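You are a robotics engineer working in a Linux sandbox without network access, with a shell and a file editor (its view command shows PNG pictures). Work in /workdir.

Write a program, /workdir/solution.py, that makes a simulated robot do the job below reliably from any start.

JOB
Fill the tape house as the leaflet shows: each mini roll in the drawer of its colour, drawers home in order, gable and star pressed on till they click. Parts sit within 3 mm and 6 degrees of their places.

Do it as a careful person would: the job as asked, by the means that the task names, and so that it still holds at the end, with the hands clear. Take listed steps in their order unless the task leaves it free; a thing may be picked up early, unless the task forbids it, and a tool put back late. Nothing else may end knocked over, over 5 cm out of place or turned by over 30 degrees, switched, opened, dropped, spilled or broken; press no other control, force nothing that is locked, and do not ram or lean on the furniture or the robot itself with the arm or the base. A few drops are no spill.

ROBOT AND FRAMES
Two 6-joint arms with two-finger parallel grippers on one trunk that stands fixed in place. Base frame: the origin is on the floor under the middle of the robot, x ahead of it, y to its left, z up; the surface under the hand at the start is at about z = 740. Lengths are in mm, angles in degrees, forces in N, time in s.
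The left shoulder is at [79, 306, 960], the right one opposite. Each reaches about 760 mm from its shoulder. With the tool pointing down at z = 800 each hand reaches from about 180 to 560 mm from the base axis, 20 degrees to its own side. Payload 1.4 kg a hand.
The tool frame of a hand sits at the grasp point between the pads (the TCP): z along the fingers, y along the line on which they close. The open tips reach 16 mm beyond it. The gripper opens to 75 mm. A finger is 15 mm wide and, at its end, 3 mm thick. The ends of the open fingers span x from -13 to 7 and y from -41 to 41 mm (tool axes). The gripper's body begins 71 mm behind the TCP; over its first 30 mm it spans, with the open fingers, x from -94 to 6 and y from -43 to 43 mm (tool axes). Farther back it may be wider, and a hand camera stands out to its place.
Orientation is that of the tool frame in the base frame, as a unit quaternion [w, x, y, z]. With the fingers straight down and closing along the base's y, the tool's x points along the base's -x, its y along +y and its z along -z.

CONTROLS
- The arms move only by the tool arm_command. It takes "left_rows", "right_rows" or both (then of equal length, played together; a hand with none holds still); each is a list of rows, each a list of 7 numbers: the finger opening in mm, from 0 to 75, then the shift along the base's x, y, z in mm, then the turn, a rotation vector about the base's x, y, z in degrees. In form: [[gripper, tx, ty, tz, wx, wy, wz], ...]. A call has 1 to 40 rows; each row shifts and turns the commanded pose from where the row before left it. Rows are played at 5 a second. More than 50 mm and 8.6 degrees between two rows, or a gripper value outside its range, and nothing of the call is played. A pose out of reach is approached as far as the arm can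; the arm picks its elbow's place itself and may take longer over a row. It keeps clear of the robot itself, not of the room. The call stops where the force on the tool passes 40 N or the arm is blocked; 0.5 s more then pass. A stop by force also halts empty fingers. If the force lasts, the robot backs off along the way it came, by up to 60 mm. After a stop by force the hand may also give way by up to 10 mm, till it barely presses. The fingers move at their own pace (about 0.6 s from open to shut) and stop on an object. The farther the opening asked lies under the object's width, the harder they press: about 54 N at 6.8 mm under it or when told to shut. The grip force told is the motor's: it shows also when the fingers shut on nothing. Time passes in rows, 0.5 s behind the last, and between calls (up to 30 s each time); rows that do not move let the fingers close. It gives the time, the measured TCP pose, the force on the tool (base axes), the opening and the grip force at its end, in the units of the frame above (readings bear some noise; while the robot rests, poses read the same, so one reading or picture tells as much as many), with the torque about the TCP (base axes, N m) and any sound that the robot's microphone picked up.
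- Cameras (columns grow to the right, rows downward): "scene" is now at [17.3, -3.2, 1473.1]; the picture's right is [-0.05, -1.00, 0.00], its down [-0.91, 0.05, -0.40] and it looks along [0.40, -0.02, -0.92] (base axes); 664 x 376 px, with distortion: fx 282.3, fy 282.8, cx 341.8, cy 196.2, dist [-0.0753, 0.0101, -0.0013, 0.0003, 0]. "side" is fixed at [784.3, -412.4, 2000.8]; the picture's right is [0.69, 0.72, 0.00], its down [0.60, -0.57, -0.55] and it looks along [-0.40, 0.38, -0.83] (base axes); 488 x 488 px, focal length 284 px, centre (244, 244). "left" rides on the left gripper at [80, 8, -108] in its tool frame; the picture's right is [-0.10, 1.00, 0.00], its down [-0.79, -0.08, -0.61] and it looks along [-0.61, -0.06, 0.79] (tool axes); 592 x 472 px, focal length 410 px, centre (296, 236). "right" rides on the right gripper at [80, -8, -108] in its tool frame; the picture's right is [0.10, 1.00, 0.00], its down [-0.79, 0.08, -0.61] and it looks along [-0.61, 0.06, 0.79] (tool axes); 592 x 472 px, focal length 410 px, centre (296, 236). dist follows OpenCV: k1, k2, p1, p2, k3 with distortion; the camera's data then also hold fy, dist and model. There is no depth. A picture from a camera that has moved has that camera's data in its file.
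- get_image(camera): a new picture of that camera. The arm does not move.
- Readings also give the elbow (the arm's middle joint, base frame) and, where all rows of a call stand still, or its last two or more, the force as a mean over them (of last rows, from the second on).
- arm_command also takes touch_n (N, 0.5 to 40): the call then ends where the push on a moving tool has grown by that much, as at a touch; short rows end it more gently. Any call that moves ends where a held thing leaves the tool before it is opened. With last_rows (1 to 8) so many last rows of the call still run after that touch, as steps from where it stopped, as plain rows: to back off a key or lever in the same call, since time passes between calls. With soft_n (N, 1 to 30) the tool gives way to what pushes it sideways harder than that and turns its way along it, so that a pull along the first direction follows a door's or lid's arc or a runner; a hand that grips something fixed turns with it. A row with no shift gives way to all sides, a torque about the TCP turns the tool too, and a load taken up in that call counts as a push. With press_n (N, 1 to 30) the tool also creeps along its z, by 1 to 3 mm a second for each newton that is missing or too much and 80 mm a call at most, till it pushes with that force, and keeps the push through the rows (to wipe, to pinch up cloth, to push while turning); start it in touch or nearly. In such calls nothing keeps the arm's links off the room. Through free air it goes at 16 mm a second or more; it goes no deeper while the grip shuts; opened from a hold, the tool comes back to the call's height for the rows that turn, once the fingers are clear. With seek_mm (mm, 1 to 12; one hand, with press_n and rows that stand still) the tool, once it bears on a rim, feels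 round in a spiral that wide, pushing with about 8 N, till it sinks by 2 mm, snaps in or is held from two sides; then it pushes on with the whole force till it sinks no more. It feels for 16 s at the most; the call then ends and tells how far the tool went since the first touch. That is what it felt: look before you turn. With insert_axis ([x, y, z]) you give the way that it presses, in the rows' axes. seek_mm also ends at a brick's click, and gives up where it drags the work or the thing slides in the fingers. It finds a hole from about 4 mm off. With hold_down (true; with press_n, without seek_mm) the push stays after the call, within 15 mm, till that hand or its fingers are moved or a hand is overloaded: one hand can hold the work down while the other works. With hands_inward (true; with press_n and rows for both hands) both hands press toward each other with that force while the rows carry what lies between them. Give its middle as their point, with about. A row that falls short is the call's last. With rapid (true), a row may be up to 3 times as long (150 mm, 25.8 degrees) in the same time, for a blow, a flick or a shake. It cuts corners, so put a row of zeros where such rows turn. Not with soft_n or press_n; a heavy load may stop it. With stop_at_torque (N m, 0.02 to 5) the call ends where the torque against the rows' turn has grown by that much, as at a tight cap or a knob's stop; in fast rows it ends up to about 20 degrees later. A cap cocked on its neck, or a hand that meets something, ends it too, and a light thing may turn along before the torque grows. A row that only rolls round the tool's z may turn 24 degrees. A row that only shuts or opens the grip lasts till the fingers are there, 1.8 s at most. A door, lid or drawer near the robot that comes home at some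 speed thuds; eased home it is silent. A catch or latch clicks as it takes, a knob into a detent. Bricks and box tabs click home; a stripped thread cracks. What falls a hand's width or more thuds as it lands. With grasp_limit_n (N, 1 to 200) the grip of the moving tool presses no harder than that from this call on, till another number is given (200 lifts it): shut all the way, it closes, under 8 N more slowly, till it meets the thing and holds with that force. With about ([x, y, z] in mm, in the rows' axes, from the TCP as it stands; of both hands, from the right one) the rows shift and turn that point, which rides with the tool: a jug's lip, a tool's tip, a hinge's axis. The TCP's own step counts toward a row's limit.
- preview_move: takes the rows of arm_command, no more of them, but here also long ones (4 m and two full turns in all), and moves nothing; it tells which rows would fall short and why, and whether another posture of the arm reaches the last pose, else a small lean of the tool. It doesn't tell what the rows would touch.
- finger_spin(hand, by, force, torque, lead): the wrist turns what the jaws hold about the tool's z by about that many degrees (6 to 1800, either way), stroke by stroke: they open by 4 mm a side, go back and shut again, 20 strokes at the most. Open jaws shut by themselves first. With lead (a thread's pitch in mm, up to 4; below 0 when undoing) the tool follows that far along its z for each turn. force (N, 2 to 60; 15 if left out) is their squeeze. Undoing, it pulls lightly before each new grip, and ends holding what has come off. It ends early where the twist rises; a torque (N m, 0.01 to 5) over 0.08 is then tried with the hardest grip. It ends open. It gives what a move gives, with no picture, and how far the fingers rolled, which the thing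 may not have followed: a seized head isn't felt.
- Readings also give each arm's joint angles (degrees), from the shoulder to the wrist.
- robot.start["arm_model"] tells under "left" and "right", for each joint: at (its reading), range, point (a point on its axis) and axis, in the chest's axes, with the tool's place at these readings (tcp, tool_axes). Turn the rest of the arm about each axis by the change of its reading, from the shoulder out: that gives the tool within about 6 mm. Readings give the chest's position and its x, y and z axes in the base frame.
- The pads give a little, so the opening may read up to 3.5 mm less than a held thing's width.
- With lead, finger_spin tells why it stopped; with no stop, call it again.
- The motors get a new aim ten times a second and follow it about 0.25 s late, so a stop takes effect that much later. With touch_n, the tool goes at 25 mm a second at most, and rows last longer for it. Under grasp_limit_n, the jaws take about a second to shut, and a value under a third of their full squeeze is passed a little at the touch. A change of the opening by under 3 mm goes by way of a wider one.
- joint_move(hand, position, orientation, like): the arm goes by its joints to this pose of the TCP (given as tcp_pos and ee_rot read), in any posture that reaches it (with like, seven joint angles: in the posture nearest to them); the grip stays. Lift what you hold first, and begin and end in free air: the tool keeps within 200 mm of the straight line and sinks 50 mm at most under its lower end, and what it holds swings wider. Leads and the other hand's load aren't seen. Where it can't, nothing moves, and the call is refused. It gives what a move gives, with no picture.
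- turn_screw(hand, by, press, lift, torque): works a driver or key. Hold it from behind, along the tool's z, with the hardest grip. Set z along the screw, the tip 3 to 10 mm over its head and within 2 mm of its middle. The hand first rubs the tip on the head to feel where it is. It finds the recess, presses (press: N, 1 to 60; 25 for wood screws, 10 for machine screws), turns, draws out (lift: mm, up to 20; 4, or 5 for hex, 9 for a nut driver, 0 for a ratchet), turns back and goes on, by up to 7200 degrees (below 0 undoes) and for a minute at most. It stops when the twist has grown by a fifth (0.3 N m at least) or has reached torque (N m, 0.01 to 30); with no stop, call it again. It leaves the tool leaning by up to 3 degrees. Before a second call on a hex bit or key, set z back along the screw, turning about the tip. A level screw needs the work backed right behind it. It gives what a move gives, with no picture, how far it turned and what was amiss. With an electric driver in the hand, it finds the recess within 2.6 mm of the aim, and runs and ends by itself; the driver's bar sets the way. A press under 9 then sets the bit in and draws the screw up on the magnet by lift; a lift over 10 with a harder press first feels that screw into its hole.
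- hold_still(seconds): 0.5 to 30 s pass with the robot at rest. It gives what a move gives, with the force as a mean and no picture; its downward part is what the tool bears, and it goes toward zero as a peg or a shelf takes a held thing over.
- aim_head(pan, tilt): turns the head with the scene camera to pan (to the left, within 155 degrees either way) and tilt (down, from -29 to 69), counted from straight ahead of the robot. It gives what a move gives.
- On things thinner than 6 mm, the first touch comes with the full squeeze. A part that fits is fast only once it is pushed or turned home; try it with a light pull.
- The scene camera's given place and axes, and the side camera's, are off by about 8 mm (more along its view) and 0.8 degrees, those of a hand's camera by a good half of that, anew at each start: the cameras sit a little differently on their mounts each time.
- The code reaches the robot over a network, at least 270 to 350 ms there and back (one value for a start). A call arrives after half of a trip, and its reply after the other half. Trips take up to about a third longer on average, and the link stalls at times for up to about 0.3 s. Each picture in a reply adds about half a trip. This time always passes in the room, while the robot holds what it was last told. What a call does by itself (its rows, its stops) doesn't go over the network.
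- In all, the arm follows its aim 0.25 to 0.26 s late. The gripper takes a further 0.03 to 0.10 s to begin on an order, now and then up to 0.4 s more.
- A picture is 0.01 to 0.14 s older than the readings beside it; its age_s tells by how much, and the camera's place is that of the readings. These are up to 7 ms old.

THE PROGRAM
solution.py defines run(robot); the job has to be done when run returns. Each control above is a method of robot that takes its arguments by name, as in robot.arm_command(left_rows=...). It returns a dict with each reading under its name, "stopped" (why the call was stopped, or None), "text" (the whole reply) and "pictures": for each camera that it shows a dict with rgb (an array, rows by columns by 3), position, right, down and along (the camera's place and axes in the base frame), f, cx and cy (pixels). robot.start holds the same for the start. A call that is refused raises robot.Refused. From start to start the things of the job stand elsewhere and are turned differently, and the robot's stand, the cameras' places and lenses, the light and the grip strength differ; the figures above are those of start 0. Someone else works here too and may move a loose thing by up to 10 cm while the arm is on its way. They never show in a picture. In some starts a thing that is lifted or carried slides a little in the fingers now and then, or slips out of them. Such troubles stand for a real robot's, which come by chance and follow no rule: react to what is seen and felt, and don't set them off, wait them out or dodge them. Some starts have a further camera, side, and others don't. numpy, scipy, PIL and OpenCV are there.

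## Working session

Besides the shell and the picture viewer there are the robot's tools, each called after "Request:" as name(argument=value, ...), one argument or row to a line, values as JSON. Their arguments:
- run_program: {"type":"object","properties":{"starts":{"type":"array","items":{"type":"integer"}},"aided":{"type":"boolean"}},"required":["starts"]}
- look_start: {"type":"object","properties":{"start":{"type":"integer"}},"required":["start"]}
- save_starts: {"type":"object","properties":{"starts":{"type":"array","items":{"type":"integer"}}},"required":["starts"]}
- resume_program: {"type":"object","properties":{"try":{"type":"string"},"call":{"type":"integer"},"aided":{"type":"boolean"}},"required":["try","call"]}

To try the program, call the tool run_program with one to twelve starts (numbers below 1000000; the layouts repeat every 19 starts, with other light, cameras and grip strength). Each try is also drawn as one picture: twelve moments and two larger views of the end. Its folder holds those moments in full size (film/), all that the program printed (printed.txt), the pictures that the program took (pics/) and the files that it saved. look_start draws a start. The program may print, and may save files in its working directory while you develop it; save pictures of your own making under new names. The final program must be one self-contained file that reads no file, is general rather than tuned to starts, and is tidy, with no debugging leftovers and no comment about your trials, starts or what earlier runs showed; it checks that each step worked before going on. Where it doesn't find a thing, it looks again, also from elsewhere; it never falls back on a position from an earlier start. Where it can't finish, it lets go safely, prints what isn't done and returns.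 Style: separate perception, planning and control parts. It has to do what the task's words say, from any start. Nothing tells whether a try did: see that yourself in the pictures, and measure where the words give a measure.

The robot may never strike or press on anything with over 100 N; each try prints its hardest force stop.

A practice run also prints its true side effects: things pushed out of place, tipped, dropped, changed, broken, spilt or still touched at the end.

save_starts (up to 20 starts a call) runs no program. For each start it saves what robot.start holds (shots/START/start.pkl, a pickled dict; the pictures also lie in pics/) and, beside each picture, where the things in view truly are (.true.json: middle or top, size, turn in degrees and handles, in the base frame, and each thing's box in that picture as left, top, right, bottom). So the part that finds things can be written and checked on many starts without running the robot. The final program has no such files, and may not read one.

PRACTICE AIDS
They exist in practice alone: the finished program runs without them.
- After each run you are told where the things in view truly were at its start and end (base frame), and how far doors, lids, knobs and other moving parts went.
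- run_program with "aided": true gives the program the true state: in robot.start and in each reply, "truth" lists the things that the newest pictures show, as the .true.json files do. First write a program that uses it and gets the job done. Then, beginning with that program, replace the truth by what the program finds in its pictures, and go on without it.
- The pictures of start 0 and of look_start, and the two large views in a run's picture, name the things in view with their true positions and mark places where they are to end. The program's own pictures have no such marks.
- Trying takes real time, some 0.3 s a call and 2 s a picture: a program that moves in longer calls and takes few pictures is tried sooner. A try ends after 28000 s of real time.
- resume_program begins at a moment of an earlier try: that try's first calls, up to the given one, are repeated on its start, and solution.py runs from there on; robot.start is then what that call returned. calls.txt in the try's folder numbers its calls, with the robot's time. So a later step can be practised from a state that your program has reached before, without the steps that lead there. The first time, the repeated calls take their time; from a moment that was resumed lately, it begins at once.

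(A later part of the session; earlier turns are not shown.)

```bash
cd /workdir/dev; cat src/60_routes.py; cat src/20_shapes.py
```

```text
# =============================================================================
# Planning: room around the arm, and routes through it
# =============================================================================

def balls(points, radius):
    return np.c_[points, np.full(len(points), radius)]


FINGER_BALLS = np.vstack([balls(finger.skin, 0.0) for finger in FINGERS.values()])
BODY_BALLS = np.vstack([balls(box(np.linspace(-82, -6, 5), np.linspace(-44, 44, 6), (-78, -92)), 13.0),
                        balls(box([-44], [0], (-115, -140, -165)), 42.0), balls(box((0, 25, 50), [0], [-122]), 15.0),
                        balls(box((76, 86), (-8, 8), (-106, -118)), 14.0)])
FINGER_SIDES = np.repeat(list(FINGERS), [len(finger.skin) for finger in FINGERS.values()])
LINKS = [Shape([prism(circle(47, 8, (x, 0)), 2, (-40, length))], 50.0) for x, length in ((FOREARM[0] / 2, 240), (0, 95))]
FAR = 40.0
# The robot's body, as the height and the front of a low part and a high part.
TRUNK = ((860.0, 170.0), (1000.0, 90.0))


def placed(things):
    """Things as obstacles: shapes with poses."""
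    return [(thing.shape, thing.pose) for thing in things]


def arm_parts(arm, tool, opening):
    """An arm from its elbow on as obstacles, with its tool at a pose."""
    frames = arm.frames(arm.solve(tool))
    return [*hand_parts(tool, opening), (WRIST, tool), *zip(LINKS, frames[2:4])]


def skin_of(things, frame):
    """Points all over some things, in a frame."""
    return np.vstack([np.zeros((0, 3)), *(carry(inverse(frame) @ thing.pose, thing.shape.skin) for thing in things)])


def room_among(obstacles, points, radii=0.0):
    """For each row of points, the least distance of their balls from any obstacle."""
    radii = np.broadcast_to(radii, points.shape[1])
    room = np.full(len(points), FAR)
    low, high = points.min(axis=1) - radii.max(), points.max(axis=1) + radii.max()
    for shape, place in obstacles:
        corners = carry(place, box(*shape.bulk.bounds.T))
        bottom, top = corners.min(axis=0) - 0.7 * FAR, corners.max(axis=0) + 0.7 * FAR
        rows = np.flatnonzero(((low < top) & (high > bottom)).all(axis=1))
        near = points[rows]
        row, column = np.nonzero(((near + radii[:, None] > bottom) & (near - radii[:, None] < top)).all(axis=2))
        if len(row):
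            gaps = shape.bulk.distance(carry(inverse(place), near[row, column])) - radii[column]
            np.minimum.at(room, rows[row], gaps)
    return room


class Space:
    """The room that an arm, and what it holds, has among the things.

    A wall may stand at the table's rim, unless the arm already is beyond it.
    """

    def __init__(self, world, arm, ignore=(), with_other_hand=False):
        self.world, self.arm = world, arm
        load = skin_of([thing for thing in world.things if thing.root is arm and thing not in ignore], arm.pose)
        self.carried = np.vstack([FINGER_BALLS, BODY_BALLS, balls(load, 0.0)])
        self.obstacles = placed(thing for thing in world.things if thing.root is not arm and thing not in ignore)
        self.obstacles += [part for other in world.arms if with_other_hand and other is not arm
                           for part in arm_parts(other, other.pose, other.opening)]
        points, radii = self.balls(arm.pose[None], arm.joints[None], np.array([arm.opening]))
        self.beyond_rim = max(RIM_WIDTH, (radii - world.inside_rims(points)).max() + 3.0)

    def balls(self, tools, joints, openings):
        """The centres of the balls that fill the load, the hand and the forearm, and their radii."""
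        frames = self.arm.frames(joints)
        hand = carry(tools, self.carried[:, :3])
        hand[:, :len(FINGER_SIDES)] += FINGER_SIDES[:, None] * (tools[:, :3, 1] * openings[:, None] / 2)[:, None]
        links = [carry(frames[2], box([FOREARM[0] / 2], [0], (0, 65, 130, 195))),
                 carry(frames[3], [(0, 0, 0), (0, 0, 50)])]
        return np.concatenate([hand, *links], axis=1), np.r_[self.carried[:, 3], np.full(6, 45.0)]

    def room(self, tools, openings, least_slack=1.5):
        """The room at each tool pose: below zero in a collision or out of reach."""
        joints = self.arm.solve(tools)
        room = np.full(len(tools), -50.0)
        able = slack(joints) > least_slack
        if able.any():
            points, radii = self.balls(tools[able], joints[able], np.broadcast_to(openings, len(tools))[able])
            inside = self.world.inside_rims(points) + self.beyond_rim - radii
            as_read = carry(self.arm.chain.tool(joints[able]), BODY_BALLS[:, :3])
            ahead = [np.maximum(as_read[..., 2] - top, as_read[..., 0] - front) for top, front in TRUNK]
            room[able] = np.min([room_among(self.obstacles, points, radii), inside.min(axis=1),
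                                 (np.min(ahead, axis=0) - BODY_BALLS[:, 3]).min(axis=1) + 5.0,
                                 (points[..., 2] - radii).min(axis=1) - TABLE], axis=0)
        return room

    def blind(self, tools):
        """Whether the house stands between the camera and the fingers at each tool pose."""
        sight = np.linspace(self.arm.mount[:3, 3], (0, 0, 10), 12)[:-3]
        return room_among([part for part in self.obstacles if part[0] is HOUSE], carry(tools, sight)) < 8


def to_polar(arm, tool):
    """A tool pose as bearing, radius and height from the shoulder's axis, twist, and two angles of swing."""
    x, y, _ = tool[:3, 3] - arm.chain.shoulder
    bearing = math.degrees(math.atan2(y, x))
    hand = turn("z", -bearing) @ tool @ FINGERS_DOWN
    twist = yaw_of(hand)
    return np.r_[bearing, math.hypot(x, y), tool[2, 3], twist, turn_vector((turn("z", -twist) @ hand)[:3, :3])[:2]]


def from_polar(arm, polar):
    bearing, radius, height, twist = polar.T[:4]
    swing = identities([len(polar)])
    swing[:, :3, :3] = Rotation.from_rotvec(np.c_[polar[:, 4:], np.zeros(len(polar))], degrees=True).as_matrix()
    return upright(*arm.chain.shoulder[:2], height, bearing) @ upright(radius, 0, 0, twist) @ swing @ FINGERS_DOWN


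POLAR_SCALE = np.array([7.5, 1.0, 1.0, 3.0, 4.0, 4.0])


def route(space, start, goal, opening, wanted_room=12.0):
    """Tool poses that lead from start to goal clear of all things, low where possible; None if there is no way."""
    arm = space.arm
    ends = np.array([to_polar(arm, start), to_polar(arm, goal)])
    lifts, pulls = grid((0, 30, 65, 100, 150, 210), (0, 70, 160))
    detours = np.c_[np.zeros(len(lifts)), -pulls, lifts, np.zeros((len(lifts), 3))][1:]
    nodes = np.vstack([ends, *(end + detours for end in ends)])
    nodes = np.vstack([nodes, *(np.c_[nodes[2:, :3], np.tile(end[3:], (len(nodes) - 2, 1))] for end in ends)])
    nodes = nodes[np.sort(np.unique(np.c_[nodes, np.arange(len(nodes)) == 1].round(), axis=0, return_index=True)[1])]
    least_slack = min(1.5, slack(arm.solve(start)) - 1.0)
    rooms = space.room(from_polar(arm, nodes), opening, least_slack)
    if rooms[1] <= -50:
        return None
    ends_room = rooms[:2].clip(None, wanted_room)
    nodes = nodes[(rooms > wanted_room) | (np.arange(len(nodes)) < 2)]
    lengths = np.linalg.norm((nodes[:, None] - nodes) * POLAR_SCALE, axis=2)
    costs, legs = lengths + 30.0, {}
    while True:
        way = shortest_way(costs)
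        if way is None:
            return None
        for a, b in zip(way, way[1:]):
            if (a, b) not in legs:
                leg = np.linspace(nodes[a], nodes[b], int(lengths[a, b] / 14) + 2)
                from_ends = np.linalg.norm((leg[:, None] - ends) * POLAR_SCALE, axis=2)
                needed = np.where(from_ends < 45, ends_room - 1.0, (ends_room - 1.0).clip(0) + 0.15 * (from_ends - 45))
                legs[a, b] = from_polar(arm, leg)
                if (space.room(legs[a, b], opening, least_slack) < needed.min(axis=1).clip(None, wanted_room))[1:].any():
                    costs[a, b] = np.inf
                    break
        else:
            return np.concatenate([legs[a, b] for a, b in zip(way, way[1:])])


def shortest_way(costs):
    """The cheapest chain of nodes from node 0 to node 1."""
    total, before = np.full(len(costs), np.inf), np.zeros(len(costs), int)
    total[0] = 0.0
    for _ in range(4):
        through = total[:, None] + costs
        better = through.min(axis=0) < total
        total[better], before[better] = through.min(axis=0)[better], through.argmin(axis=0)[better]
    way = [1]
    while np.isfinite(total[1]) and way[0] != 0:
        way.insert(0, before[way[0]])
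    return way if way[0] == 0 else None


def best_view(world, weights, highest_only=False):
    """The arm and tool pose from which the most of the weighted table spots show, and how well each one does."""
    options = []
    wanted = np.flatnonzero(weights > 0.03 * weights.max())
    stations = ((280, 1000), (430, 960), (380, 900), (520, 940), (550, 890))[:2 if highest_only else None]
    bearings, yaws, tilts = grid(np.arange(-42, 43, 14), (-60, -30, 0, 30, 60), (0, 15, 30))
    for arm in world.arms:
        tools = np.concatenate([upright(*arm.chain.shoulder[:2], height, bearings) @ shift(radius)
                                @ pointing(yaws, tilts) for radius, height in stations])
        if arm.chain.side not in world.rims:
            tools = tools[arm.chain.side * (tools[:, 1, 3] - arm.chain.shoulder[1]) < -30]
        tools = tools[Space(world, arm).room(tools, arm.opening) > 25]
        points = carry(inverse(tools @ arm.mount), TABLE_SPOTS[wanted])
        across, down = (points[..., k] / points[..., 2].clip(1) for k in (0, 1))
        inside = (np.abs(across) < 0.62) & (down > -0.48) & (down < np.where(np.abs(across) > 0.3, 0.4, -0.05))
        scores = inside * plainness(points)
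        for k in np.argsort(-(scores @ weights[wanted]))[:40]:
            shown = np.zeros(len(weights))
            shown[wanted] = scores[k]
            for thing in world.things:
                if thing.shape not in SMALL and shown.any():
                    back = inverse(thing.pose)
                    eye = (back @ tools[k] @ arm.mount)[:3, 3]
                    shown[shown > 0] *= ~thing.shape.bulk.hides(carry(back, TABLE_SPOTS[shown > 0]), eye)
            way = np.abs(arm.solve(tools[k]) - arm.joints).max()
            options.append((shown @ weights / (1 + way / 200), arm, tools[k], shown))
    return max(options, key=lambda option: option[0])[1:]
# =============================================================================
# The kit and the hand. A part's x runs from its front to its back; z = 0 is its foot.
# =============================================================================

TABLE = 740.0
TABLE_AREA = np.array([(180.0, -800.0), (900.0, 800.0)])
RIM_WIDTH = 12.0
MAX_OPENING = 75.0

# The leaflet's order: the upper row from left to right, then the lower row.
COLOURS = ("red", "white", "green", "yellow", "blue", "orange", "purple", "pink")
# Their full tints, as log(red / green) and log(green / blue).
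TINTS = np.array([(0.95, 0.10), (0.06, 0.08), (-0.44, 0.58), (0.24, 1.03),
                  (-0.27, -0.49), (0.6, 0.74), (0.34, -0.54), (0.55, -0.12)])
CUBBY_PITCH = 53.65
CUBBIES = {colour: shift(24.3, CUBBY_PITCH * (1.5 - k % 4), 53.65 if k < 4 else 22.1)
           for k, colour in enumerate(COLOURS)}
ROLL_SEAT = shift(z=4.5)
GABLE_SEAT = shift(28.0, 0.0, 93.3)
STAR_SEAT = shift(z=70.0)
GABLE_IN_HOLDER = shift(z=16.0)
STAR_IN_BLOCK = shift(z=18.0)
CORE = 10.85  # The radius of a roll's hole.
PEG = 10.0  # The length of the gable's pegs and of the star's tab.


def roll_shape():
    rings = ((17.5, 15.0, 32), (17.5, 0.7, 32), (13.2, 15.0, 16), (CORE, 15.0, 24))
    return Shape([], rounded=[prism(circle(17.5, 16), 2, (0, 15))],
                 lines=[ring_stroke(radius, (0, 0), 2, level, count) for radius, level, count in rings],
                 paint=prism(circle(17.5, 16), 2, (2.5, 7.5, 12.5)))


def drawer_shape():
    outer, inner, height = (-24, 24), (-21, 21), (0, 26)
    walls = [box((-24, -21), outer, height), box((21, 24), outer, height), box(inner, (-24, -21), height),
             box(inner, (21, 24), height), box(inner, inner, (0, 4.5))]
    knob = [prism(circle(5.4, 12, (0, 13)), 0, (-35.8, -29.3)), prism(circle(3.5, 6, (0, 13)), 0, (-29.3, -24))]
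    across = (-15, -8, 8, 15)
    return Shape(walls, 4.3, knob, [ring_stroke(5.5, (0, 13), 0, x, 12) for x in (-35.8, -29.3)],
                 bulk=[box(outer, outer, height), box((-36, -24), (-5.5, 5.5), (7.5, 18.5))],
                 paint=np.vstack([box(across, (-24, -21, 21, 24), (17, 22)), box((-24, -21, 21, 24), across, (17, 22)),
                                  box(across, across, [4.5])]))


def house_shape():
    sides = [-109.3, *(CUBBY_PITCH * k + edge for k in (-1.5, -0.5, 0.5, 1.5) for edge in (-24.8, 24.8)), 109.3]
    base, top = box((-1, 84.3), (-114.5, 114.5), (0, 22.1)), box((0, 56), (-114.7, 114.7), (81.3, 93.3))
    walls = [box((0, 48.4), sides[k:k + 2], (22.1, 81.3)) for k in range(0, 10, 2)]
    back, shelf = box((48.4, 52.4), (-109.3, 109.3), (22.1, 81.3)), box((0, 48.4), sides[1::7], (49.6, 53.65))
    holes = [ring_stroke(4.1, (28, y), 2, 93.3, 12) for y in (-60, 60)]
    band = outline_strokes(oblong((-108.9, 108.9), (2.8, 18.4)), 0, -1.0, 6.3)
    return Shape([base, top, back, shelf, *walls], 6.3, lines=holes + band,
                 bulk=[base, top, box((0, 52.4), (-109.3, 109.3), (22, 82))])


def gable_shape():
    board = prism([(-112.5, 0), (112.5, 0), (112.5, 6), (11, 70), (-11, 70), (-112.5, 6)], 0, (-8, 8))
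    marks = outline_strokes(oblong((-2.65, 2.65), (-5.25, 5.25)), 2, 70.0, 2.1)
    for face in (-8.0, 8.0):
        marks += [*outline_strokes([(-99, 3.7), (99, 3.7), (0, 66.7)], 0, face, 6.3),
                  ring_stroke(16.0, (0, 29.6), 0, face, 20)]
    pegs = [prism(circle(3.5, 6, (0, y)), 2, (-PEG, 0)) for y in (-60, 60)]
    return Shape([board], 6.3, lines=marks, bulk=[board, *pegs])


def star_shape():
    angles = np.radians(36 * np.arange(10))
    outline = np.c_[np.sin(angles), np.cos(angles)] * np.tile([[24.0], [11.4]], (5, 1)) + (0, 33)
    rays = [prism([outline[k - 1], outline[k], outline[k + 1], (0, 33)], 0, (-6, 6)) for k in range(0, 10, 2)]
    stem, tab = box((-6, 6), (-6.5, 6.5), (0, 33)), box((-2.3, 2.3), (-4.9, 4.9), (-PEG, 0))
    return Shape([*rays, stem], 2.7, bulk=[*rays, stem, tab])


def leaflet_shape():
    sheet = [(0, -210, 0), (0, 210, 0), (148.5, 210, 257), (148.5, -210, 257)]
    return Shape([np.array([*sheet, (150, -210, 0), (150, 210, 0)], float)],
                 lines=[stroke(sheet[k - 1], sheet[k], 7.0) for k in (0, 1, 2)])


def finger_shape(side):
    """One finger, with its pad in the plane y = 0."""
    profile = ((16, -4.5, 1.5), (3, -17, 3.85), (-11, -27, 6.35), (-50, -55, 22.5), (-62, -64, 23))
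    sections = [box((back, 7), (0, side * thickness), [z]) for z, back, thickness in profile]
    pad = box((-8, 7), (0, side * 3.2), [16])
    outer = [(7, side * thickness, z) for z, _, thickness in profile]
    lines = [stroke(outer[0], outer[2], 1.5), stroke(outer[2], outer[3], 2.0),
             stroke((7, 0.4 * side, 16), (7, 1.1 * side, 16), 0.15)]
    return Shape([np.vstack(sections[:3]), np.vstack(sections[2:])], lines=lines,
                 bulk=[np.vstack([pad, *sections[1:3]]), np.vstack(sections[2:])])


def joined(*parts):
    """Shapes, each with its shift, as one shape."""
    return Shape([carry(place, corners) for shape, place in parts for corners in shape.solids.corners],
                 lines=[(carry(place, shape.points), shape.directions) for shape, place in parts])


ROLL, DRAWER, HOUSE, GABLE, STAR = roll_shape(), drawer_shape(), house_shape(), gable_shape(), star_shape()
HOLDER = Shape([box((-30, 30), (-125, 125), (0, 16))], 6.3)
BLOCK = Shape([box((-25, 25), (-30, 30), (0, 18))], 3.1)
FULL_HOLDER = joined((HOLDER, np.eye(4)), (GABLE, GABLE_IN_HOLDER))
FULL_BLOCK = joined((BLOCK, np.eye(4)), (STAR, STAR_IN_BLOCK))
STANDS = {FULL_HOLDER: (HOLDER, GABLE, GABLE_IN_HOLDER), FULL_BLOCK: (BLOCK, STAR, STAR_IN_BLOCK)}
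LEAFLET = leaflet_shape()
SMALL = (ROLL, DRAWER)
NOUNS = {ROLL: "roll", DRAWER: "drawer", HOUSE: "house", GABLE: "gable", STAR: "star", HOLDER: "gable's rest",
         BLOCK: "star's block", LEAFLET: "leaflet"}
FINGERS = {side: finger_shape(side) for side in (1, -1)}
PALM = Shape([box((-70, 8), (-58, 58), (-100, -58))], 20.0)
WRIST = Shape([prism(circle(44, 8, (-44, 0)), 2, (-207, -80)), box((-15, 100), (-22, 22), (-137, -92))], 50.0)


def hand_parts(tool, opening):
    """The shapes of a gripper, each with its pose."""
    return [(PALM, tool), *((FINGERS[side], tool @ shift(y=side * opening / 2)) for side in FINGERS)]
```

```bash
cd /workdir/dev; (python3 mock.py e17.py 1 -v > /tmp/m1.txt 2>&1 &) ; python3 mock.py e17.py 15 -v > /tmp/m15.txt 2>&1; python3 mock.py e17.py 17 -v > /tmp/m17.txt 2>&1; for k in 1 15 17; do grep -v -E ' (pick|clasp|release|set_down) ' /tmp/m$k.txt | cut -c1-170 | head -40; echo; done
```

```text
1 fetch green drawer
2 carry_out blue roll Move(right c32 w35 tilt15 tw0@1 -> [ 500. -500.] yaw0 [])
3 slide green drawer Move(right c619 w3 tilt56 tw-12@-14 -> [ 560. -446.] yaw-101 [])
3 carry_out green drawer Move(right c46 w60 tilt15 tw0@-2 -> [ 475. -400.] yaw-30 [])
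4 fetch orange drawer
6 slide orange drawer Move(right c729 w3 tilt58 tw0@-22 -> [ 639. -126.] yaw58 [])
6 carry_out orange drawer Move(right c74 w48 tilt40 tw0@0 -> [ 475. -250.] yaw0 [])
7 !! the right arm finds no clear way
7 fetch purple roll
8 slide purple roll Move(right c589 w0 tilt35 tw0@-2 -> [ 495. -280.] yaw-0 [])
9 !! the right arm finds no clear way
10 fetch purple roll
11 slide purple roll Move(right c593 w0 tilt35 tw0@-1 -> [ 588. -256.] yaw-0 [])
11 !! the right arm finds no clear way
12 fetch purple roll
13 slide purple roll Move(right c595 w0 tilt35 tw0@-4 -> [ 476. -235.] yaw-0 [])
14 !! the right arm finds no clear way
L1/0 cpu13 carry3 slide305 stow0 !!4 TROUBLE the right arm finds no clear way 

1 fetch red roll
2 carry_out red roll Move(left c52 w35 tilt30 tw0@0 -> [525. 225.] yaw0 [])
2 fetch yellow drawer
4 !! there is no way to get at the yellow drawer
4 fetch yellow drawer
6 !! there is no way to get at the yellow drawer
7 fetch yellow drawer
8 !! there is no way to get at the yellow drawer
9 fetch yellow drawer
11 !! there is no way to get at the yellow drawer
L15/0 cpu11 carry1 slide0 stow0 !!4 TROUBLE there is no way to get at the yellow drawer 

2 fetch orange drawer
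2 make_way house
5 carry_out pink roll Move(right c28 w35 tilt0 tw0@-0 -> [ 400. -175.] yaw0 [])
6 carry_out white drawer Move(left c41 w48 tilt0 tw0@0 -> [300. 225.] yaw0 [])
6 make_way house
8 slide house Move(left c19 w56 tilt15 tw0@1 -> [370.  55.] yaw0 [])
8 carry_out orange drawer Move(left c110 w60 tilt40 tw0@-5 -> [525. 425.] yaw0 [])
8 fetch purple drawer
11 !! there is no way to get at the purple drawer
11 fetch purple drawer
14 !! there is no way to get at the purple drawer
15 fetch purple drawer
16 !! there is no way to get at the purple drawer
17 fetch purple drawer
19 !! there is no way to get at the purple drawer
L17/0 cpu19 carry3 slide1 stow0 !!4 TROUBLE there is no way to get at the purple drawer 
```

```bash
cd /workdir/dev; cat src/30_kinematics.py; cat p1.py p2.py
```

```text
# =============================================================================
# Kinematics: the arm as drawn, and as it truly stands
# =============================================================================

JOINT_LOW = np.array([-148.0, -88.0, 28.0, -88.0, 2.0, -118.0])
JOINT_HIGH = np.array([173.0, 118.0, 175.0, 88.0, 178.0, 118.0])
UPPER_ARM, FOREARM, WRIST_LINK = 264.0, np.array([-60.0, 245.0]), 74.0
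FLANGE_TO_TOOL = shift(44.0, 0.0, 166.3)
LINK_MASSES = ((1.47, (0, 0, 130)), (0.98, (-50, 0, 125)), (0.47, (-35, 0, 55)), (0.4, (0, 0, 10)),
               (0.55, (0, 0, 75)))
FINGERS_DOWN = turn("y", 180.0)


def pointing(yaw, tilt, roll=0.0):
    """The tool pointing down, tilted toward the direction yaw and rolled about its own z."""
    return turn("z", yaw) @ turn("y", np.negative(tilt)) @ turn("z", roll) @ FINGERS_DOWN


class Chain:
    """One arm's links. Side is +1 for the left arm and -1 for the right, its mirror image."""

    def __init__(self, side, chest):
        self.side = side
        self.shoulder = np.add(chest, (60.0, 300.0 * side, 0.0))
        mirror = np.diag([1.0, side, 1.0, 1.0])
        self.mount = mirror @ from_step([79.7, 7.8, -107.9, -28.44, -31.38, 91.77]) @ np.diag([side, 1.0, 1.0, 1.0])

    def frames(self, joints):
        """The frames of the six joints and of the tool."""
        q = np.moveaxis(joints, -1, 0)
        links = (pose(self.shoulder) @ turn("z", -self.side * q[0]),
                 shift(20.0) @ turn("y", q[1]),
                 shift(z=UPPER_ARM) @ turn("y", q[2]),
                 shift(FOREARM[0], 0.0, FOREARM[1]) @ turn("y", q[3]),
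                 shift(z=WRIST_LINK) @ turn("x", self.side * (90 - q[4])),
                 turn("z", -self.side * q[5]),
                 FLANGE_TO_TOOL)
        return list(itertools.accumulate(links, np.matmul))

    def tool(self, joints):
        return self.frames(joints)[-1]

    def axes(self, frames):
        """The directions about which the joints' angles grow."""
        signs = (-self.side, 1, 1, 1, -self.side, -self.side)
        return [sign * frame[..., :3, k] for frame, sign, k in zip(frames, signs, (2, 1, 1, 1, 0, 2))]

    def twists(self, frames):
        """The step about the origin that a degree of each joint gives, as six columns."""
        axes = np.array(self.axes(frames))
        return np.c_[np.radians(np.cross([frame[:3, 3] for frame in frames[:6]], axes)), axes].T

    def loads(self, joints):
        """The torque (N m) that the arm's own weight puts on each joint."""
        frames = self.frames(joints)
        axes = self.axes(frames)
        loads, moment, mass = np.zeros(np.shape(joints)), 0.0, 0.0
        for k in range(5, 0, -1):
            link_mass, centre = LINK_MASSES[k - 1]
            mass += link_mass
            moment = moment + link_mass * (frames[k] @ (*centre, 1.0))[..., :3]
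            lever = moment - mass * frames[k][..., :3, 3]
            loads[..., k] = 9.81e-3 * (lever[..., 0] * axes[k][..., 1] - lever[..., 1] * axes[k][..., 0])
        return loads

    def solve(self, tool):
        """The joint angles for tool poses. Where the arm is too short, the elbow is past its limit by as much."""
        wrist = (tool @ inverse(FLANGE_TO_TOOL))[..., :3, 3] - self.shoulder
        azimuth = np.degrees(np.arctan2(wrist[..., 1], wrist[..., 0]))
        hand = turn("z", -azimuth) @ tool @ FINGERS_DOWN
        pitch = np.arctan2(hand[..., 0, 2], hand[..., 2, 2])
        sway = np.degrees(np.arcsin(-hand[..., 1, 2].clip(-1, 1)))
        roll = np.degrees(np.arctan2(hand[..., 1, 0], hand[..., 1, 1]))
        out = np.hypot(wrist[..., 0], wrist[..., 1]) - 20.0 + WRIST_LINK * np.sin(pitch)
        up = wrist[..., 2] + WRIST_LINK * np.cos(pitch)
        forearm = np.linalg.norm(FOREARM)
        cosine = (out ** 2 + up ** 2 - UPPER_ARM ** 2 - forearm ** 2) / (2 * UPPER_ARM * forearm)
        bend = np.arccos(cosine.clip(-1, 1))
        lift = np.arctan2(out, up) - np.arctan2(forearm * np.sin(bend), UPPER_ARM + forearm * np.cos(bend))
        elbow = bend - np.arctan2(*FOREARM)
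        return np.stack([-self.side * azimuth, np.degrees(lift), np.degrees(elbow) - 100 * (cosine - 1).clip(0),
                         np.degrees(pitch - lift - elbow) + 180, 90 + self.side * sway, self.side * roll], axis=-1)

    def sharpen(self, joints, position):
        """Coarsely read joint angles, corrected by the finer reading of the tool's position."""
        frames = self.frames(joints)
        rates = (step_map(pose(-frames[-1][:3, 3])) @ self.twists(frames))[:3]
        miss = position - frames[-1][:3, 3]
        return joints + rates.T @ np.linalg.solve(rates @ rates.T + 2.0 * np.eye(3), miss)


def slack(joints):
    """How many degrees are left to the nearest joint limit."""
    return np.minimum(joints - JOINT_LOW, JOINT_HIGH - joints).min(axis=-1)


def unstretched(joints, least=21.0):
    """Rows of joint angles with the elbow kept from going straight, which shortens the arm by next to nothing."""
    bent = joints + np.outer((least - joints[:, 2].clip(13.8)).clip(0), (0, -0.49, 0, -0.51, 0, 0))
    bent[:, 2] = bent[:, 2].clip(least)
    return bent


class ArmModel:
    """Where a hand truly is, given its motors' readings and the faults estimated so far."""

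    shape = PALM
    OFFSETS, FLEX, BASE, MOUNT, WANDER = (slice(k, k + 6) for k in range(0, 30, 6))
    EXPECTED = np.r_[np.zeros(6), 0, 0.05, 0.2, 0.35, 0.8, 0, 0, 0, 0, 0, -0.8, 0, np.zeros(12)]
    WANDER_SPREAD = np.array([0.5, 0.5, 0.5, 0.08, 0.08, 0.08])
    SPREAD = np.r_[1.5, 1.5, 2, 3, 2, 2.5, 0.01, 0.05, 0.15, 0.4, 0.6, 0.01, 10, 10, 10, 0.4, 0.8, 0.1,
                   2.5, 2.5, 5, 0.5, 0.5, 0.5, WANDER_SPREAD]
    BACKLASH = np.array([0.14, 0.04, 0.02, 0.02, 0.06, 0.05])

    def __init__(self, name, chest, estimate):
        self.name = name
        self.chain = Chain(1 if name == "left" else -1, chest)
        self.estimate = estimate
        self.slot = estimate.add(self.EXPECTED, self.SPREAD)
        self.joints = None
        self.heading = np.zeros(6)
        self.travelled = 0.0
        self.opening = MAX_OPENING
        self.known = None, None

    def read(self, joints, opening):
        if self.joints is not None:
            self.heading = (self.heading + (joints - self.joints) / self.BACKLASH).clip(-1, 1)
            self.travelled += np.linalg.norm(joints - self.joints)
        self.joints, self.opening = joints, max(0.0, opening)

    @property
    def faults(self):
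        return self.estimate.mean[self.slot]

    @property
    def base(self):
        return pose(self.chain.shoulder) @ from_step(self.faults[self.BASE]) @ pose(-self.chain.shoulder)

    def bending(self, joints):
        return self.faults[self.OFFSETS] + self.faults[self.FLEX] * self.chain.loads(joints)

    def frames(self, joints, heading=0.0):
        base = self.base
        frames = [base @ f for f in self.chain.frames(joints + self.bending(joints) - self.BACKLASH * heading)]
        frames[-1] = frames[-1] @ from_step(self.faults[self.WANDER])
        return frames

    def solve(self, tool):
        """The readings at which the tool truly has these poses, backlash aside."""
        true = self.chain.solve(inverse(self.base) @ tool @ inverse(from_step(self.faults[self.WANDER])))
        return true - self.bending(true - self.bending(true))

    @property
    def pose(self):
        state = self.joints.tobytes(), self.faults.tobytes()
        if state != self.known[0]:
            self.known = state, self.frames(self.joints, self.heading)[-1]
        return self.known[1]

    @property
    def mount(self):
        return self.chain.mount @ from_step(self.faults[self.MOUNT])

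    @property
    def camera(self):
        return self.pose @ self.mount

    def rates(self):
        """The tool's step about the origin for a unit of each unknown."""
        frames = self.frames(self.joints, self.heading)
        twists = self.chain.twists(frames)
        block = np.hstack([twists, twists * self.chain.loads(self.joints), step_map(pose(self.chain.shoulder)),
                           np.zeros((6, 6)), step_map(frames[-1])])
        return self.estimate.columns(self.slot, block)

    def mount_rates(self):
        """The same for the camera, as far as it does not move with the tool."""
        return self.estimate.columns(self.slot[self.MOUNT], step_map(self.camera))

    def forget_wander(self):
        """What the model leaves unexplained fades as the arm moves on."""
        kept = 0.9 * math.exp(-self.travelled / 40)
        self.estimate.fade(self.slot[self.WANDER], kept, self.WANDER_SPREAD * math.sqrt(1 - kept ** 2))
        self.travelled = 0.0
import mock,types,numpy as np,sys
for L in range(19):
    G=mock.build(L,'e16.py',seed=0);g=types.SimpleNamespace(**G)
    W=g.World();A=[g.Arm(None,h,W) for h in('left','right')];K=g.survey(W)
    for t in W.things:
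        if t.shape in g.SMALL:
            d=min((t.pose[:2,3]-a.chain.shoulder[:2] for a in A),key=np.linalg.norm);r=np.linalg.norm(d)
            ig=[x for x in W.things if x.shape not in g.SMALL and x.shape is not g.LEAFLET]
            free=any(g.takeable(W,a,t.pose,g.GRASPS[t.shape],ig) for a in A)
            if not free or not g.handy(W,K[g.HOUSE],t):
                w=g.plan_way(W,t) if not g.graspable(W,t) else None
                print('L%d'%L,g.NOUNS[t.shape],t.pose[:2,3].round(),'r%.0f'%r,'rel yaw %.0f'%g.wrap(g.yaw_of(t.pose)-np.degrees(np.arctan2(d[1],d[0]))) if t.shape is g.DRAWER else '','free' if free else 'FAR','now' if g.graspable(W,t) else 'blocked by %s'%(w and w[0]))
from lib import *
W=World();a=ArmModel('left',np.array([0,0,960.]),W.estimate);W.arms.append(a);a.read(np.array([0,20,80,60,90,0.]),0);a.mishaps=[]
S=Space(W,a)
for z in(18,22):
  for roll in(0,30,60,90,105):
    o=[]
    for tilt in range(45,76,3):
        T=pointing(0,tilt,roll);p=carry(T,HOOK_POINTS);p=p[p[:,2]<z*0+p[:,2].min()+26-z];tip=p[p[:,0].argmax()]
        r=np.arange(650,790,2.);T=shift(60+r-tip[0],300-tip[1],740+z-carry(T,HOOK_POINTS)[:,2].min())@T
        ok=S.room(T,0.,-4.)>2;o.append('%d:%s'%(tilt,int(r[ok].max()) if ok.any() else '-'))
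    print(z,roll,*o)
```

```bash
cd /workdir/dev; python3 - <<'E'
import cv2,numpy as np
ims=[cv2.imread('/tmp/top%d.png'%k) for k in (1,15,17)]
print([i.shape for i in ims])
cv2.imwrite('/workdir/v/a.png',np.vstack(ims) if ims[0].shape[1]>ims[0].shape[0] else np.hstack(ims))
E
python3 p1.py; python3 p2.py
```

```text
[(446, 930, 3), (446, 930, 3), (446, 930, 3)]
L0 roll [585.  64.] r576  free now
L1 drawer [665. -30.] r663 rel yaw 34 FAR blocked by house
L1 drawer [ 744. -495.] r711 rel yaw -73 FAR blocked by house
L2 drawer [758. 275.] r699 rel yaw -73 FAR blocked by gable's rest
L2 drawer [ 748. -364.] r691 rel yaw -98 FAR blocked by gable's rest
L3 drawer [753. 201.] r700 rel yaw 13 FAR blocked by house
L5 drawer [ 669. -512.] r645 rel yaw -136 FAR blocked by house
L6 drawer [709.  81.] r685 rel yaw 101 FAR blocked by star's block
L7 drawer [ 638. -264.] r579 rel yaw -156 free blocked by house
L8 roll [576. -45.] r575  free now
L8 drawer [ 610. -189.] r561 rel yaw -44 free blocked by house
L8 roll [ 754. -282.] r694  FAR blocked by house
L8 roll [ 749. -465.] r708  FAR blocked by house
L9 drawer [781. 223.] r725 rel yaw 17 FAR blocked by gable's rest
L9 roll [ 790. -317.] r731  FAR blocked by house
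L10 roll [645.  15.] r651  free now
L12 drawer [638.  85.] r617 rel yaw -158 free blocked by house
L13 drawer [783. 349.] r725 rel yaw -18 FAR blocked by gable's rest
L15 roll [571.  67.] r562  free now
L15 roll [764. 320.] r704  FAR blocked by gable's rest
L15 drawer [791. 230.] r735 rel yaw -159 FAR blocked by None
L16 drawer [636.   2.] r648 rel yaw -104 free now
L17 drawer [648.  85.] r626 rel yaw -67 free blocked by house
L17 drawer [804. 301.] r744 rel yaw 61 FAR blocked by None
18 0 45:686 48:696 51:706 54:716 57:724 60:- 63:- 66:- 69:- 72:- 75:-
18 30 45:688 48:700 51:710 54:718 57:726 60:734 63:- 66:- 69:- 72:- 75:-
18 60 45:700 48:710 51:720 54:728 57:734 60:742 63:748 66:752 69:758 72:- 75:-
18 90 45:714 48:722 51:730 54:738 57:744 60:750 63:754 66:758 69:- 72:- 75:-
18 105 45:722 48:730 51:738 54:744 57:750 60:- 63:- 66:- 69:- 72:- 75:-
22 0 45:682 48:692 51:702 54:712 57:722 60:- 63:- 66:- 69:- 72:- 75:-
22 30 45:684 48:696 51:706 54:716 57:724 60:732 63:- 66:- 69:- 72:- 75:-
22 60 45:696 48:706 51:716 54:724 57:732 60:740 63:746 66:752 69:756 72:760 75:-
22 90 45:714 48:722 51:730 54:738 57:744 60:750 63:754 66:758 69:760 72:- 75:-
22 105 45:720 48:728 51:736 54:742 57:748 60:754 63:- 66:- 69:- 72:- 75:-
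```

View /workdir/v/a.png

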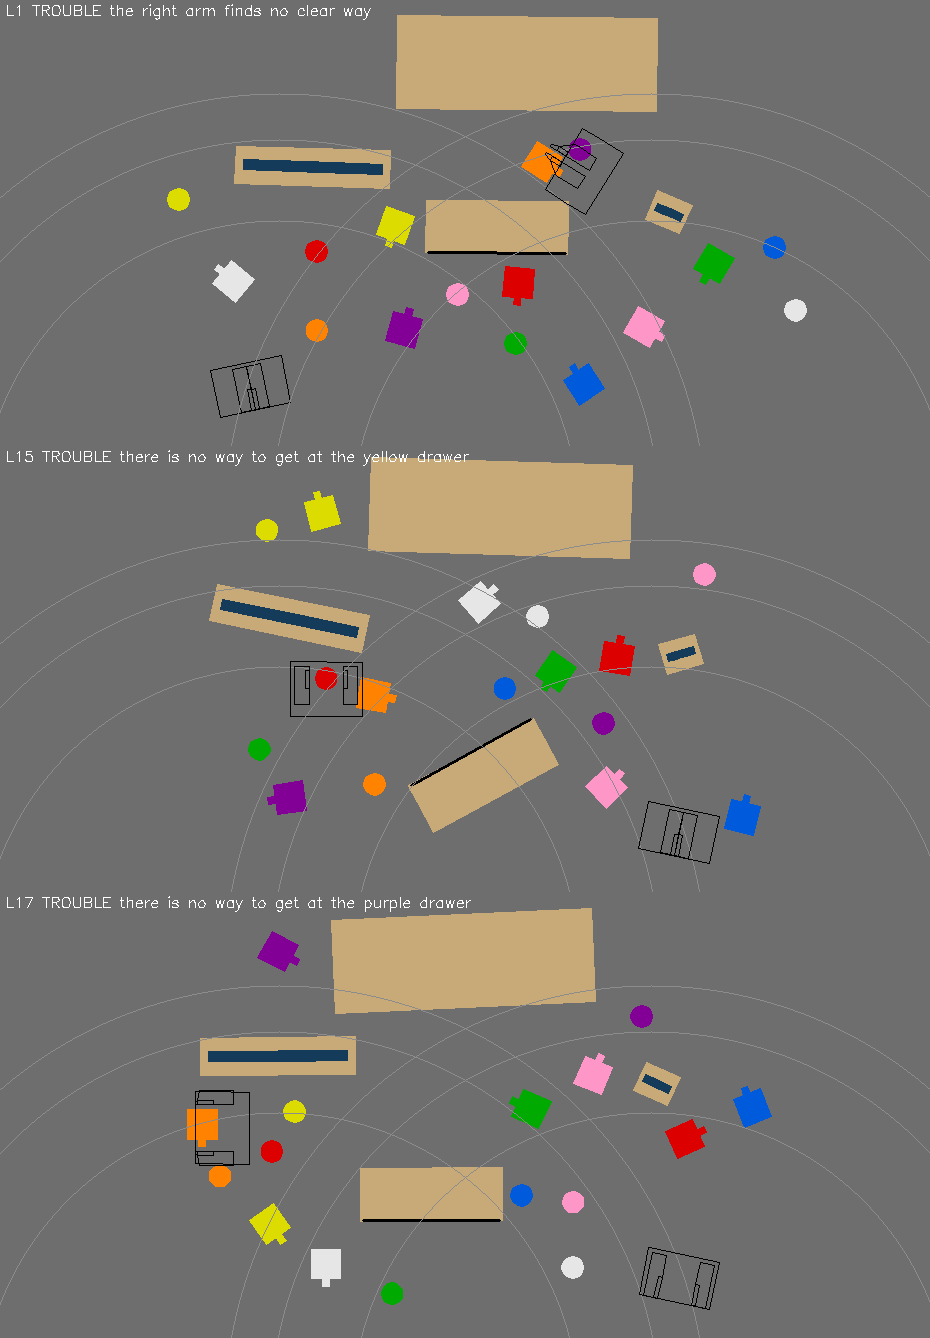

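```bash
cd /workdir/dev; cat > q1.py <<'E'
import mock,types,numpy as np,sys
G=mock.build(1,'e17.py');g=types.SimpleNamespace(**G)
r0=G['route']
def route(space,start,goal,opening,*a):
    r=r0(space,start,goal,opening,*a)
    if r is None:
        arm=space.arm
        print('start',start[:3,3],arm.solve(start),'goal',goal[:3,3],arm.solve(goal),opening)
        print('rooms',space.room(np.array([start,goal]),opening,-5))
        for P in (start,goal):
          p=g.to_polar(arm,P);print('polar',p)
          for pull in(0,70,160):
            T=g.from_polar(arm,np.array([p+(0,-pull,l,0,0,0) for l in(0,10,20,30,45,65,100,150,210)]));print(pull,space.room(T,opening),g.slack(arm.solve(T)))
        sys.exit()
    return r
G['route']=route
G['main'](types.SimpleNamespace(Refused=KeyError))
E
python3 q1.py
```

```text
start [ 649.7 -149.5  796.6] [  5.7  62.9  65.9   6.1  46.4 -34.7] goal [ 636.6 -128.1  794.4] [ 11.8  69.   44.2  35.6  61.  -38.9] 68.0
rooms [13.9 11.6]
polar [ 14.3 608.6 796.6  43.9   0.1 -57.9]
0 [ 13.9   7.    2.4   6.5  17.3  37.2  40.   40.  -50. ] [37.9 37.7 37.4 37.  36.2 34.8 31.  22.3  0.7]
70 [-5.3 -5.2 -5.7 -5.3  2.2 14.  40.  40.  40. ] [43.5 43.5 43.5 43.5 43.5 43.5 43.5 43.5 42.6]
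160 [ 6.4 10.1 15.3 15.3 15.3 19.5 40.  40.  40. ] [41.8 41.8 41.8 41.8 41.8 41.8 41.8 41.8 41.8]
polar [ 16.6 601.7 794.4  41.7  -0.  -40. ]
0 [ 11.6  17.7  22.1  24.9  37.7  40.  -50.  -50.  -50. ] [ 16.2  15.3  14.2  12.9  10.5   6.  -12.7 -28.3 -48.6]
70 [-15.9 -13.7  -8.9  -5.7  -5.5   9.3  40.   40.   40. ] [52.7 52.2 51.6 50.8 49.6 47.6 43.  33.7 15.3]
160 [13.4 12.5 11.8 11.3 11.3 18.9 40.  40.  40. ] [57.9 57.9 57.9 57.9 57.9 57.9 57.9 51.9 38.6]
```

```bash
cd /workdir/dev; ./e <<'E'
sub('30','np.array([-148.0, -88.0, 28.0, -88.0, 2.0, -118.0])','np.array([-148.0, -88.0, 22.0, -88.0, 2.0, -118.0])')
sub('70','slack(joints + (0, 0, 12, 0, 0, 0))','slack(joints + (0, 0, 6, 0, 0, 0))')
sub('64','''    left = slack(arm.solve(tools))
    return np.where(left > 2.0, 2.0 * (20.0 - left).clip(0), np.inf)''','''    joints = arm.solve(tools)
    stretch = 2.0 * (48.0 - joints[..., 2]) + 4.0 * (30.0 - joints[..., 2]).clip(0)
    return np.where(slack(joints) > 2.0, np.maximum(2.0 * (20.0 - slack(joints)), stretch).clip(0), np.inf)''')
sub('60','balls(box((76, 86), (-8, 8), (-106, -118)), 14.0)','balls(box([81], (-8, 8), [-112]), 17.5)')
sub('64','(40, 46, 51, 54, 56, 58)','(40, 46, 51, 54, 57, 60)')
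cut('70','    def travel(','    def set_grip','''    def travel(self, goal, grip=None, speed=200.0, alone=True):
        """Moves clear of all things. Where there is little room, the fingers open only at the goal."""
        if alone:
            self.other.park()
        space, widest = Space(self.world, self, with_other_hand=True), max(grip or 0.0, self.opening)
        for opening, room in ((widest, 12.0), (self.opening, 12.0), (self.opening, 4.0)):
            tools = route(space, self.pose, goal, opening, room)
            if tools is not None:
                self.follow(tools, speed, grip if opening == widest else None)
                return opening == widest or self.set_grip(grip)
        self.mishaps.append(goal)
        raise NoWay(f"the {self.name} arm finds no clear way")

''')
E
time python3 mock.py e17.py 1 15 17 9 13 8 2 3 6 12
```

```text
L1/0 cpu4 carry2 slide1 stow0 !!0  []
L15/0 cpu15 carry7 slide104 stow0 !!0  []
L17/0 cpu16 carry3 slide1 stow0 !!4 TROUBLE there is no way to get at the purple drawer 
L9/0 cpu19 carry5 slide105 stow0 !!0  []
L13/0 cpu13 carry4 slide4 stow0 !!0  []
L8/0 cpu14 carry6 slide203 stow0 !!0  []
L2/0 cpu6 carry2 slide1 stow0 !!0  []
L3/0 cpu4 carry2 slide1 stow0 !!0  []
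L6/0 cpu5 carry2 slide1 stow0 !!0  []
L12/0 cpu5 carry2 slide1 stow0 !!0  []
real	0m52.773s
user	1m39.554s
sys	0m0.962s
```

```bash
cd /workdir/dev; cat > q2.py <<'E'
import mock,types,numpy as np,sys
G=mock.build(17,'e17.py');g=types.SimpleNamespace(**G)
W=g.World();A=[g.Arm(None,h,W) for h in('left','right')];K=g.survey(W)
t=K[g.DRAWER,'purple'];print(t.pose[:3,3],g.yaw_of(t.pose))
ig=[x for x in W.things if x.shape is not g.LEAFLET]
S=g.Space(W,A[0],ig)
R=[]
for gr,_ in g.wall_pinches(t,g.outward(W,t)):
    T=t.pose@gr.landing;q=A[0].solve(T)
    R.append((q[2],180-g.lean_of(gr.seat),g.yaw_of(gr.displacement),S.room(T[None],gr.opening,-100)[0],q.round(),gr.cost))
R.sort(key=lambda r:-r[0])
for r in R[:12]: print(*[np.round(x,1) for x in r])
print(A[0].faults.round(1))
E
python3 q2.py
```

```text
[803.9 301.2 740. ] 61.0
10.1 60.0 24.0 4.4 [-1. 92. 10. 10. 83. -1.] 129.1
8.6 60.0 24.0 3.8 [-1. 92.  9. 10. 83. -1.] 116.4
7.9 60.0 36.0 4.4 [ 2. 92.  8. 11. 96.  6.] 135.1
6.2 60.0 24.0 3.4 [-0. 92.  6. 10. 83. -1.] 105.3
6.2 60.0 36.0 3.8 [ 2. 92.  6. 11. 96.  6.] 122.4
5.9 60.0 12.0 4.4 [-3. 92.  6. 12. 71. -9.] 123.1
4.4 60.0 12.0 3.8 [-3. 92.  4. 12. 71. -9.] 110.4
3.7 60.0 36.0 3.4 [ 2. 92.  4. 10. 96.  6.] 111.3
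3.2 60.0 24.0 3.3 [-0. 92.  3. 10. 83. -1.] 97.0
3.1 57.0 24.0 11.6 [-1. 91.  3. 14. 83. -1.] 123.3
2.3 60.0 12.0 3.4 [-3. 92.  2. 12. 71. -9.] 99.3
1.5 57.0 24.0 10.9 [-0. 91.  2. 14. 83. -1.] 110.6
[ -0.3   0.9  -2.7   2.4   1.5  -1.7   0.    0.    0.2   0.5   1.6   0.  -13.8  -9.5   0.2   0.2  -0.8  -0.   -0.3  -5.4   9.    0.3  -0.2   0.3   0.6  -0.4   0.1  -0.2   0.   -0.1]
```

```bash
cd /workdir/dev; sed -i "s/mock.build(17,'e17.py')/mock.build(17,'e17.py',seed=int(sys.argv[1]))/" q2.py; python3 q2.py 1 | head -8;  python3 q2.py 2 | head -5; python3 - <<'E'
import pickle,numpy as np,json,glob
T,F,r=pickle.load(open('/workdir/runs/010_start17/world.pkl','rb'))
for t in T: print(t[0],t[1][:2,3].round(),t[3],end='; ')
import os;print(os.listdir('/workdir/runs/010_start17'))
E
grep -n "true\|truly\|start" /workdir/runs/010_start17/*.txt | head -5 | cut -c1-300
```

```text
[804.8 304.8 740. ] 62.519039044956756
30.6 60.0 24.0 4.4 [ 0. 84. 31.  4. 87. -2.] 129.1
27.5 60.0 24.0 3.8 [ 0. 86. 28.  5. 87. -2.] 116.4
23.8 60.0 12.0 4.4 [-2. 87. 24.  9. 74. -9.] 123.1
22.6 60.0 36.0 4.4 [  3.  88.  23.   8. 100.   6.] 135.1
21.0 60.0 24.0 3.4 [ 0. 89. 21.  8. 87. -2.] 105.3
18.3 60.0 12.0 3.8 [-2. 90. 18. 11. 75. -9.] 110.4
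12.4 60.0 36.0 3.8 [  3.  93.  12.  13. 100.   6.] 122.4
[806.5 295.3 740. ] 56.13224660570212
27.1 60.0 24.0 4.4 [-1. 86. 27.  6. 81. -5.] 129.1
26.2 60.0 36.0 4.4 [ 2. 86. 26.  6. 94.  2.] 135.1
23.3 60.0 24.0 3.8 [-0. 88. 23.  8. 81. -5.] 116.4
21.5 60.0 36.0 3.8 [ 2. 89. 22.  8. 94.  2.] 122.4
roll [451. 389.] orange; roll [490. 304.] red; roll [403. -13.] pink; roll [257. 116.] green; drawer [373. 309.] yellow; drawer [365.  63.] white; house [491.  77.] None; roll [415. -97.] blue; drawer [ 607. -214.] pink; drawer [653.  80.] orange; leaflet [718.  -9.] None; roll [ 298. -178.] white; drawer [ 554. -114.] green; roll [ 702. -292.] purple; block [ 593. -316.] None; star [ 593. -316.] None; roll [553. 267.] yellow; holder [643. 292.] None; gable [643. 292.] None; drawer [ 552. -470.] blue; drawer [ 503. -360.] red; ['film', 'calls.txt', 'solution.py', 'notes.txt', 'printed.txt', 'pics', 'log.pkl', 'world.pkl', 'film.png']
```

```bash
cd /workdir/dev; cat m2.py | head -20; cat > q3.py <<'E'
import glob,pickle,sys,re
def logs(run):
    f=open(run+'/log.pkl','rb');o=[]
    try:
        while 1:o.append(pickle.load(f))
    except Exception: return o
for r in sorted(glob.glob('../runs/%s_start*'%sys.argv[1])):
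    try: L=logs(r)
    except Exception: continue
    ev=[(k,(d.get('stopped') or '')[:90],d.get('heard','')) for k,(n,kw,d) in enumerate(L) if d.get('stopped') or (d.get('heard') and 'snap' not in d['heard'])]
    if ev: print(r[8:],len(L),ev[:6])
E
python3 q3.py '0[12][0-9]' | cut -c1-420
```

```text
from lib import *
np.set_printoptions(precision=3,suppress=True,linewidth=200)
def logs(run):
    f=open(run+'/log.pkl','rb');L=[]
    while True:
        try:L.append(pickle.load(f))
        except EOFError:return L
if __name__=='__main__':
  X=[];Y=[]
  for run in('018_start18','018_start14','018_start0'):
    L=logs('../runs/'+run)
    for h in('left','right'):
        C=Chain(1 if h=='left' else -1,[0,0,960.]);d=L[0][2];T=pose(d[h+'_tcp_pos'],quat(d[h+'_ee_rot']));prev=None
        for name,kw,d in L[1:]:
            if h+'_rows' not in kw: continue
            for r in kw[h+'_rows']: T=pose(T[:3,3]+r[1:4],Rotation.from_rotvec(r[4:],degrees=True).as_matrix()@T[:3,:3])
            if d['stopped'] or 'out of reach' in d['text']: break
            q=C.sharpen(np.delete(d[h+'_joint angles'],2),d[h+'_tcp_pos']);fr=C.frames(q)
            J=step_map(pose(-fr[-1][:3,3]))@C.twists(fr)
            tau=np.degrees(J[:3].T)@np.array(d[h+'_ft_force'])/1000+J[3:].T@np.array(d[h+'_wrist_torque'])
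015_start16 258 [(232, 'stopped in row 1 (left hand): the held thing left the tool; the commanded pose is now the ', ''), (251, 'stopped in row 23 (right hand): the arm was blocked (hand on something outside); the comma', ''), (252, '', 'thud')]
019_start10 426 [(272, '', 'thud')]
020_start0 318 [(317, 'stopped in row 23 (left hand): the arm was blocked; the commanded pose is now the measured', '')]
```

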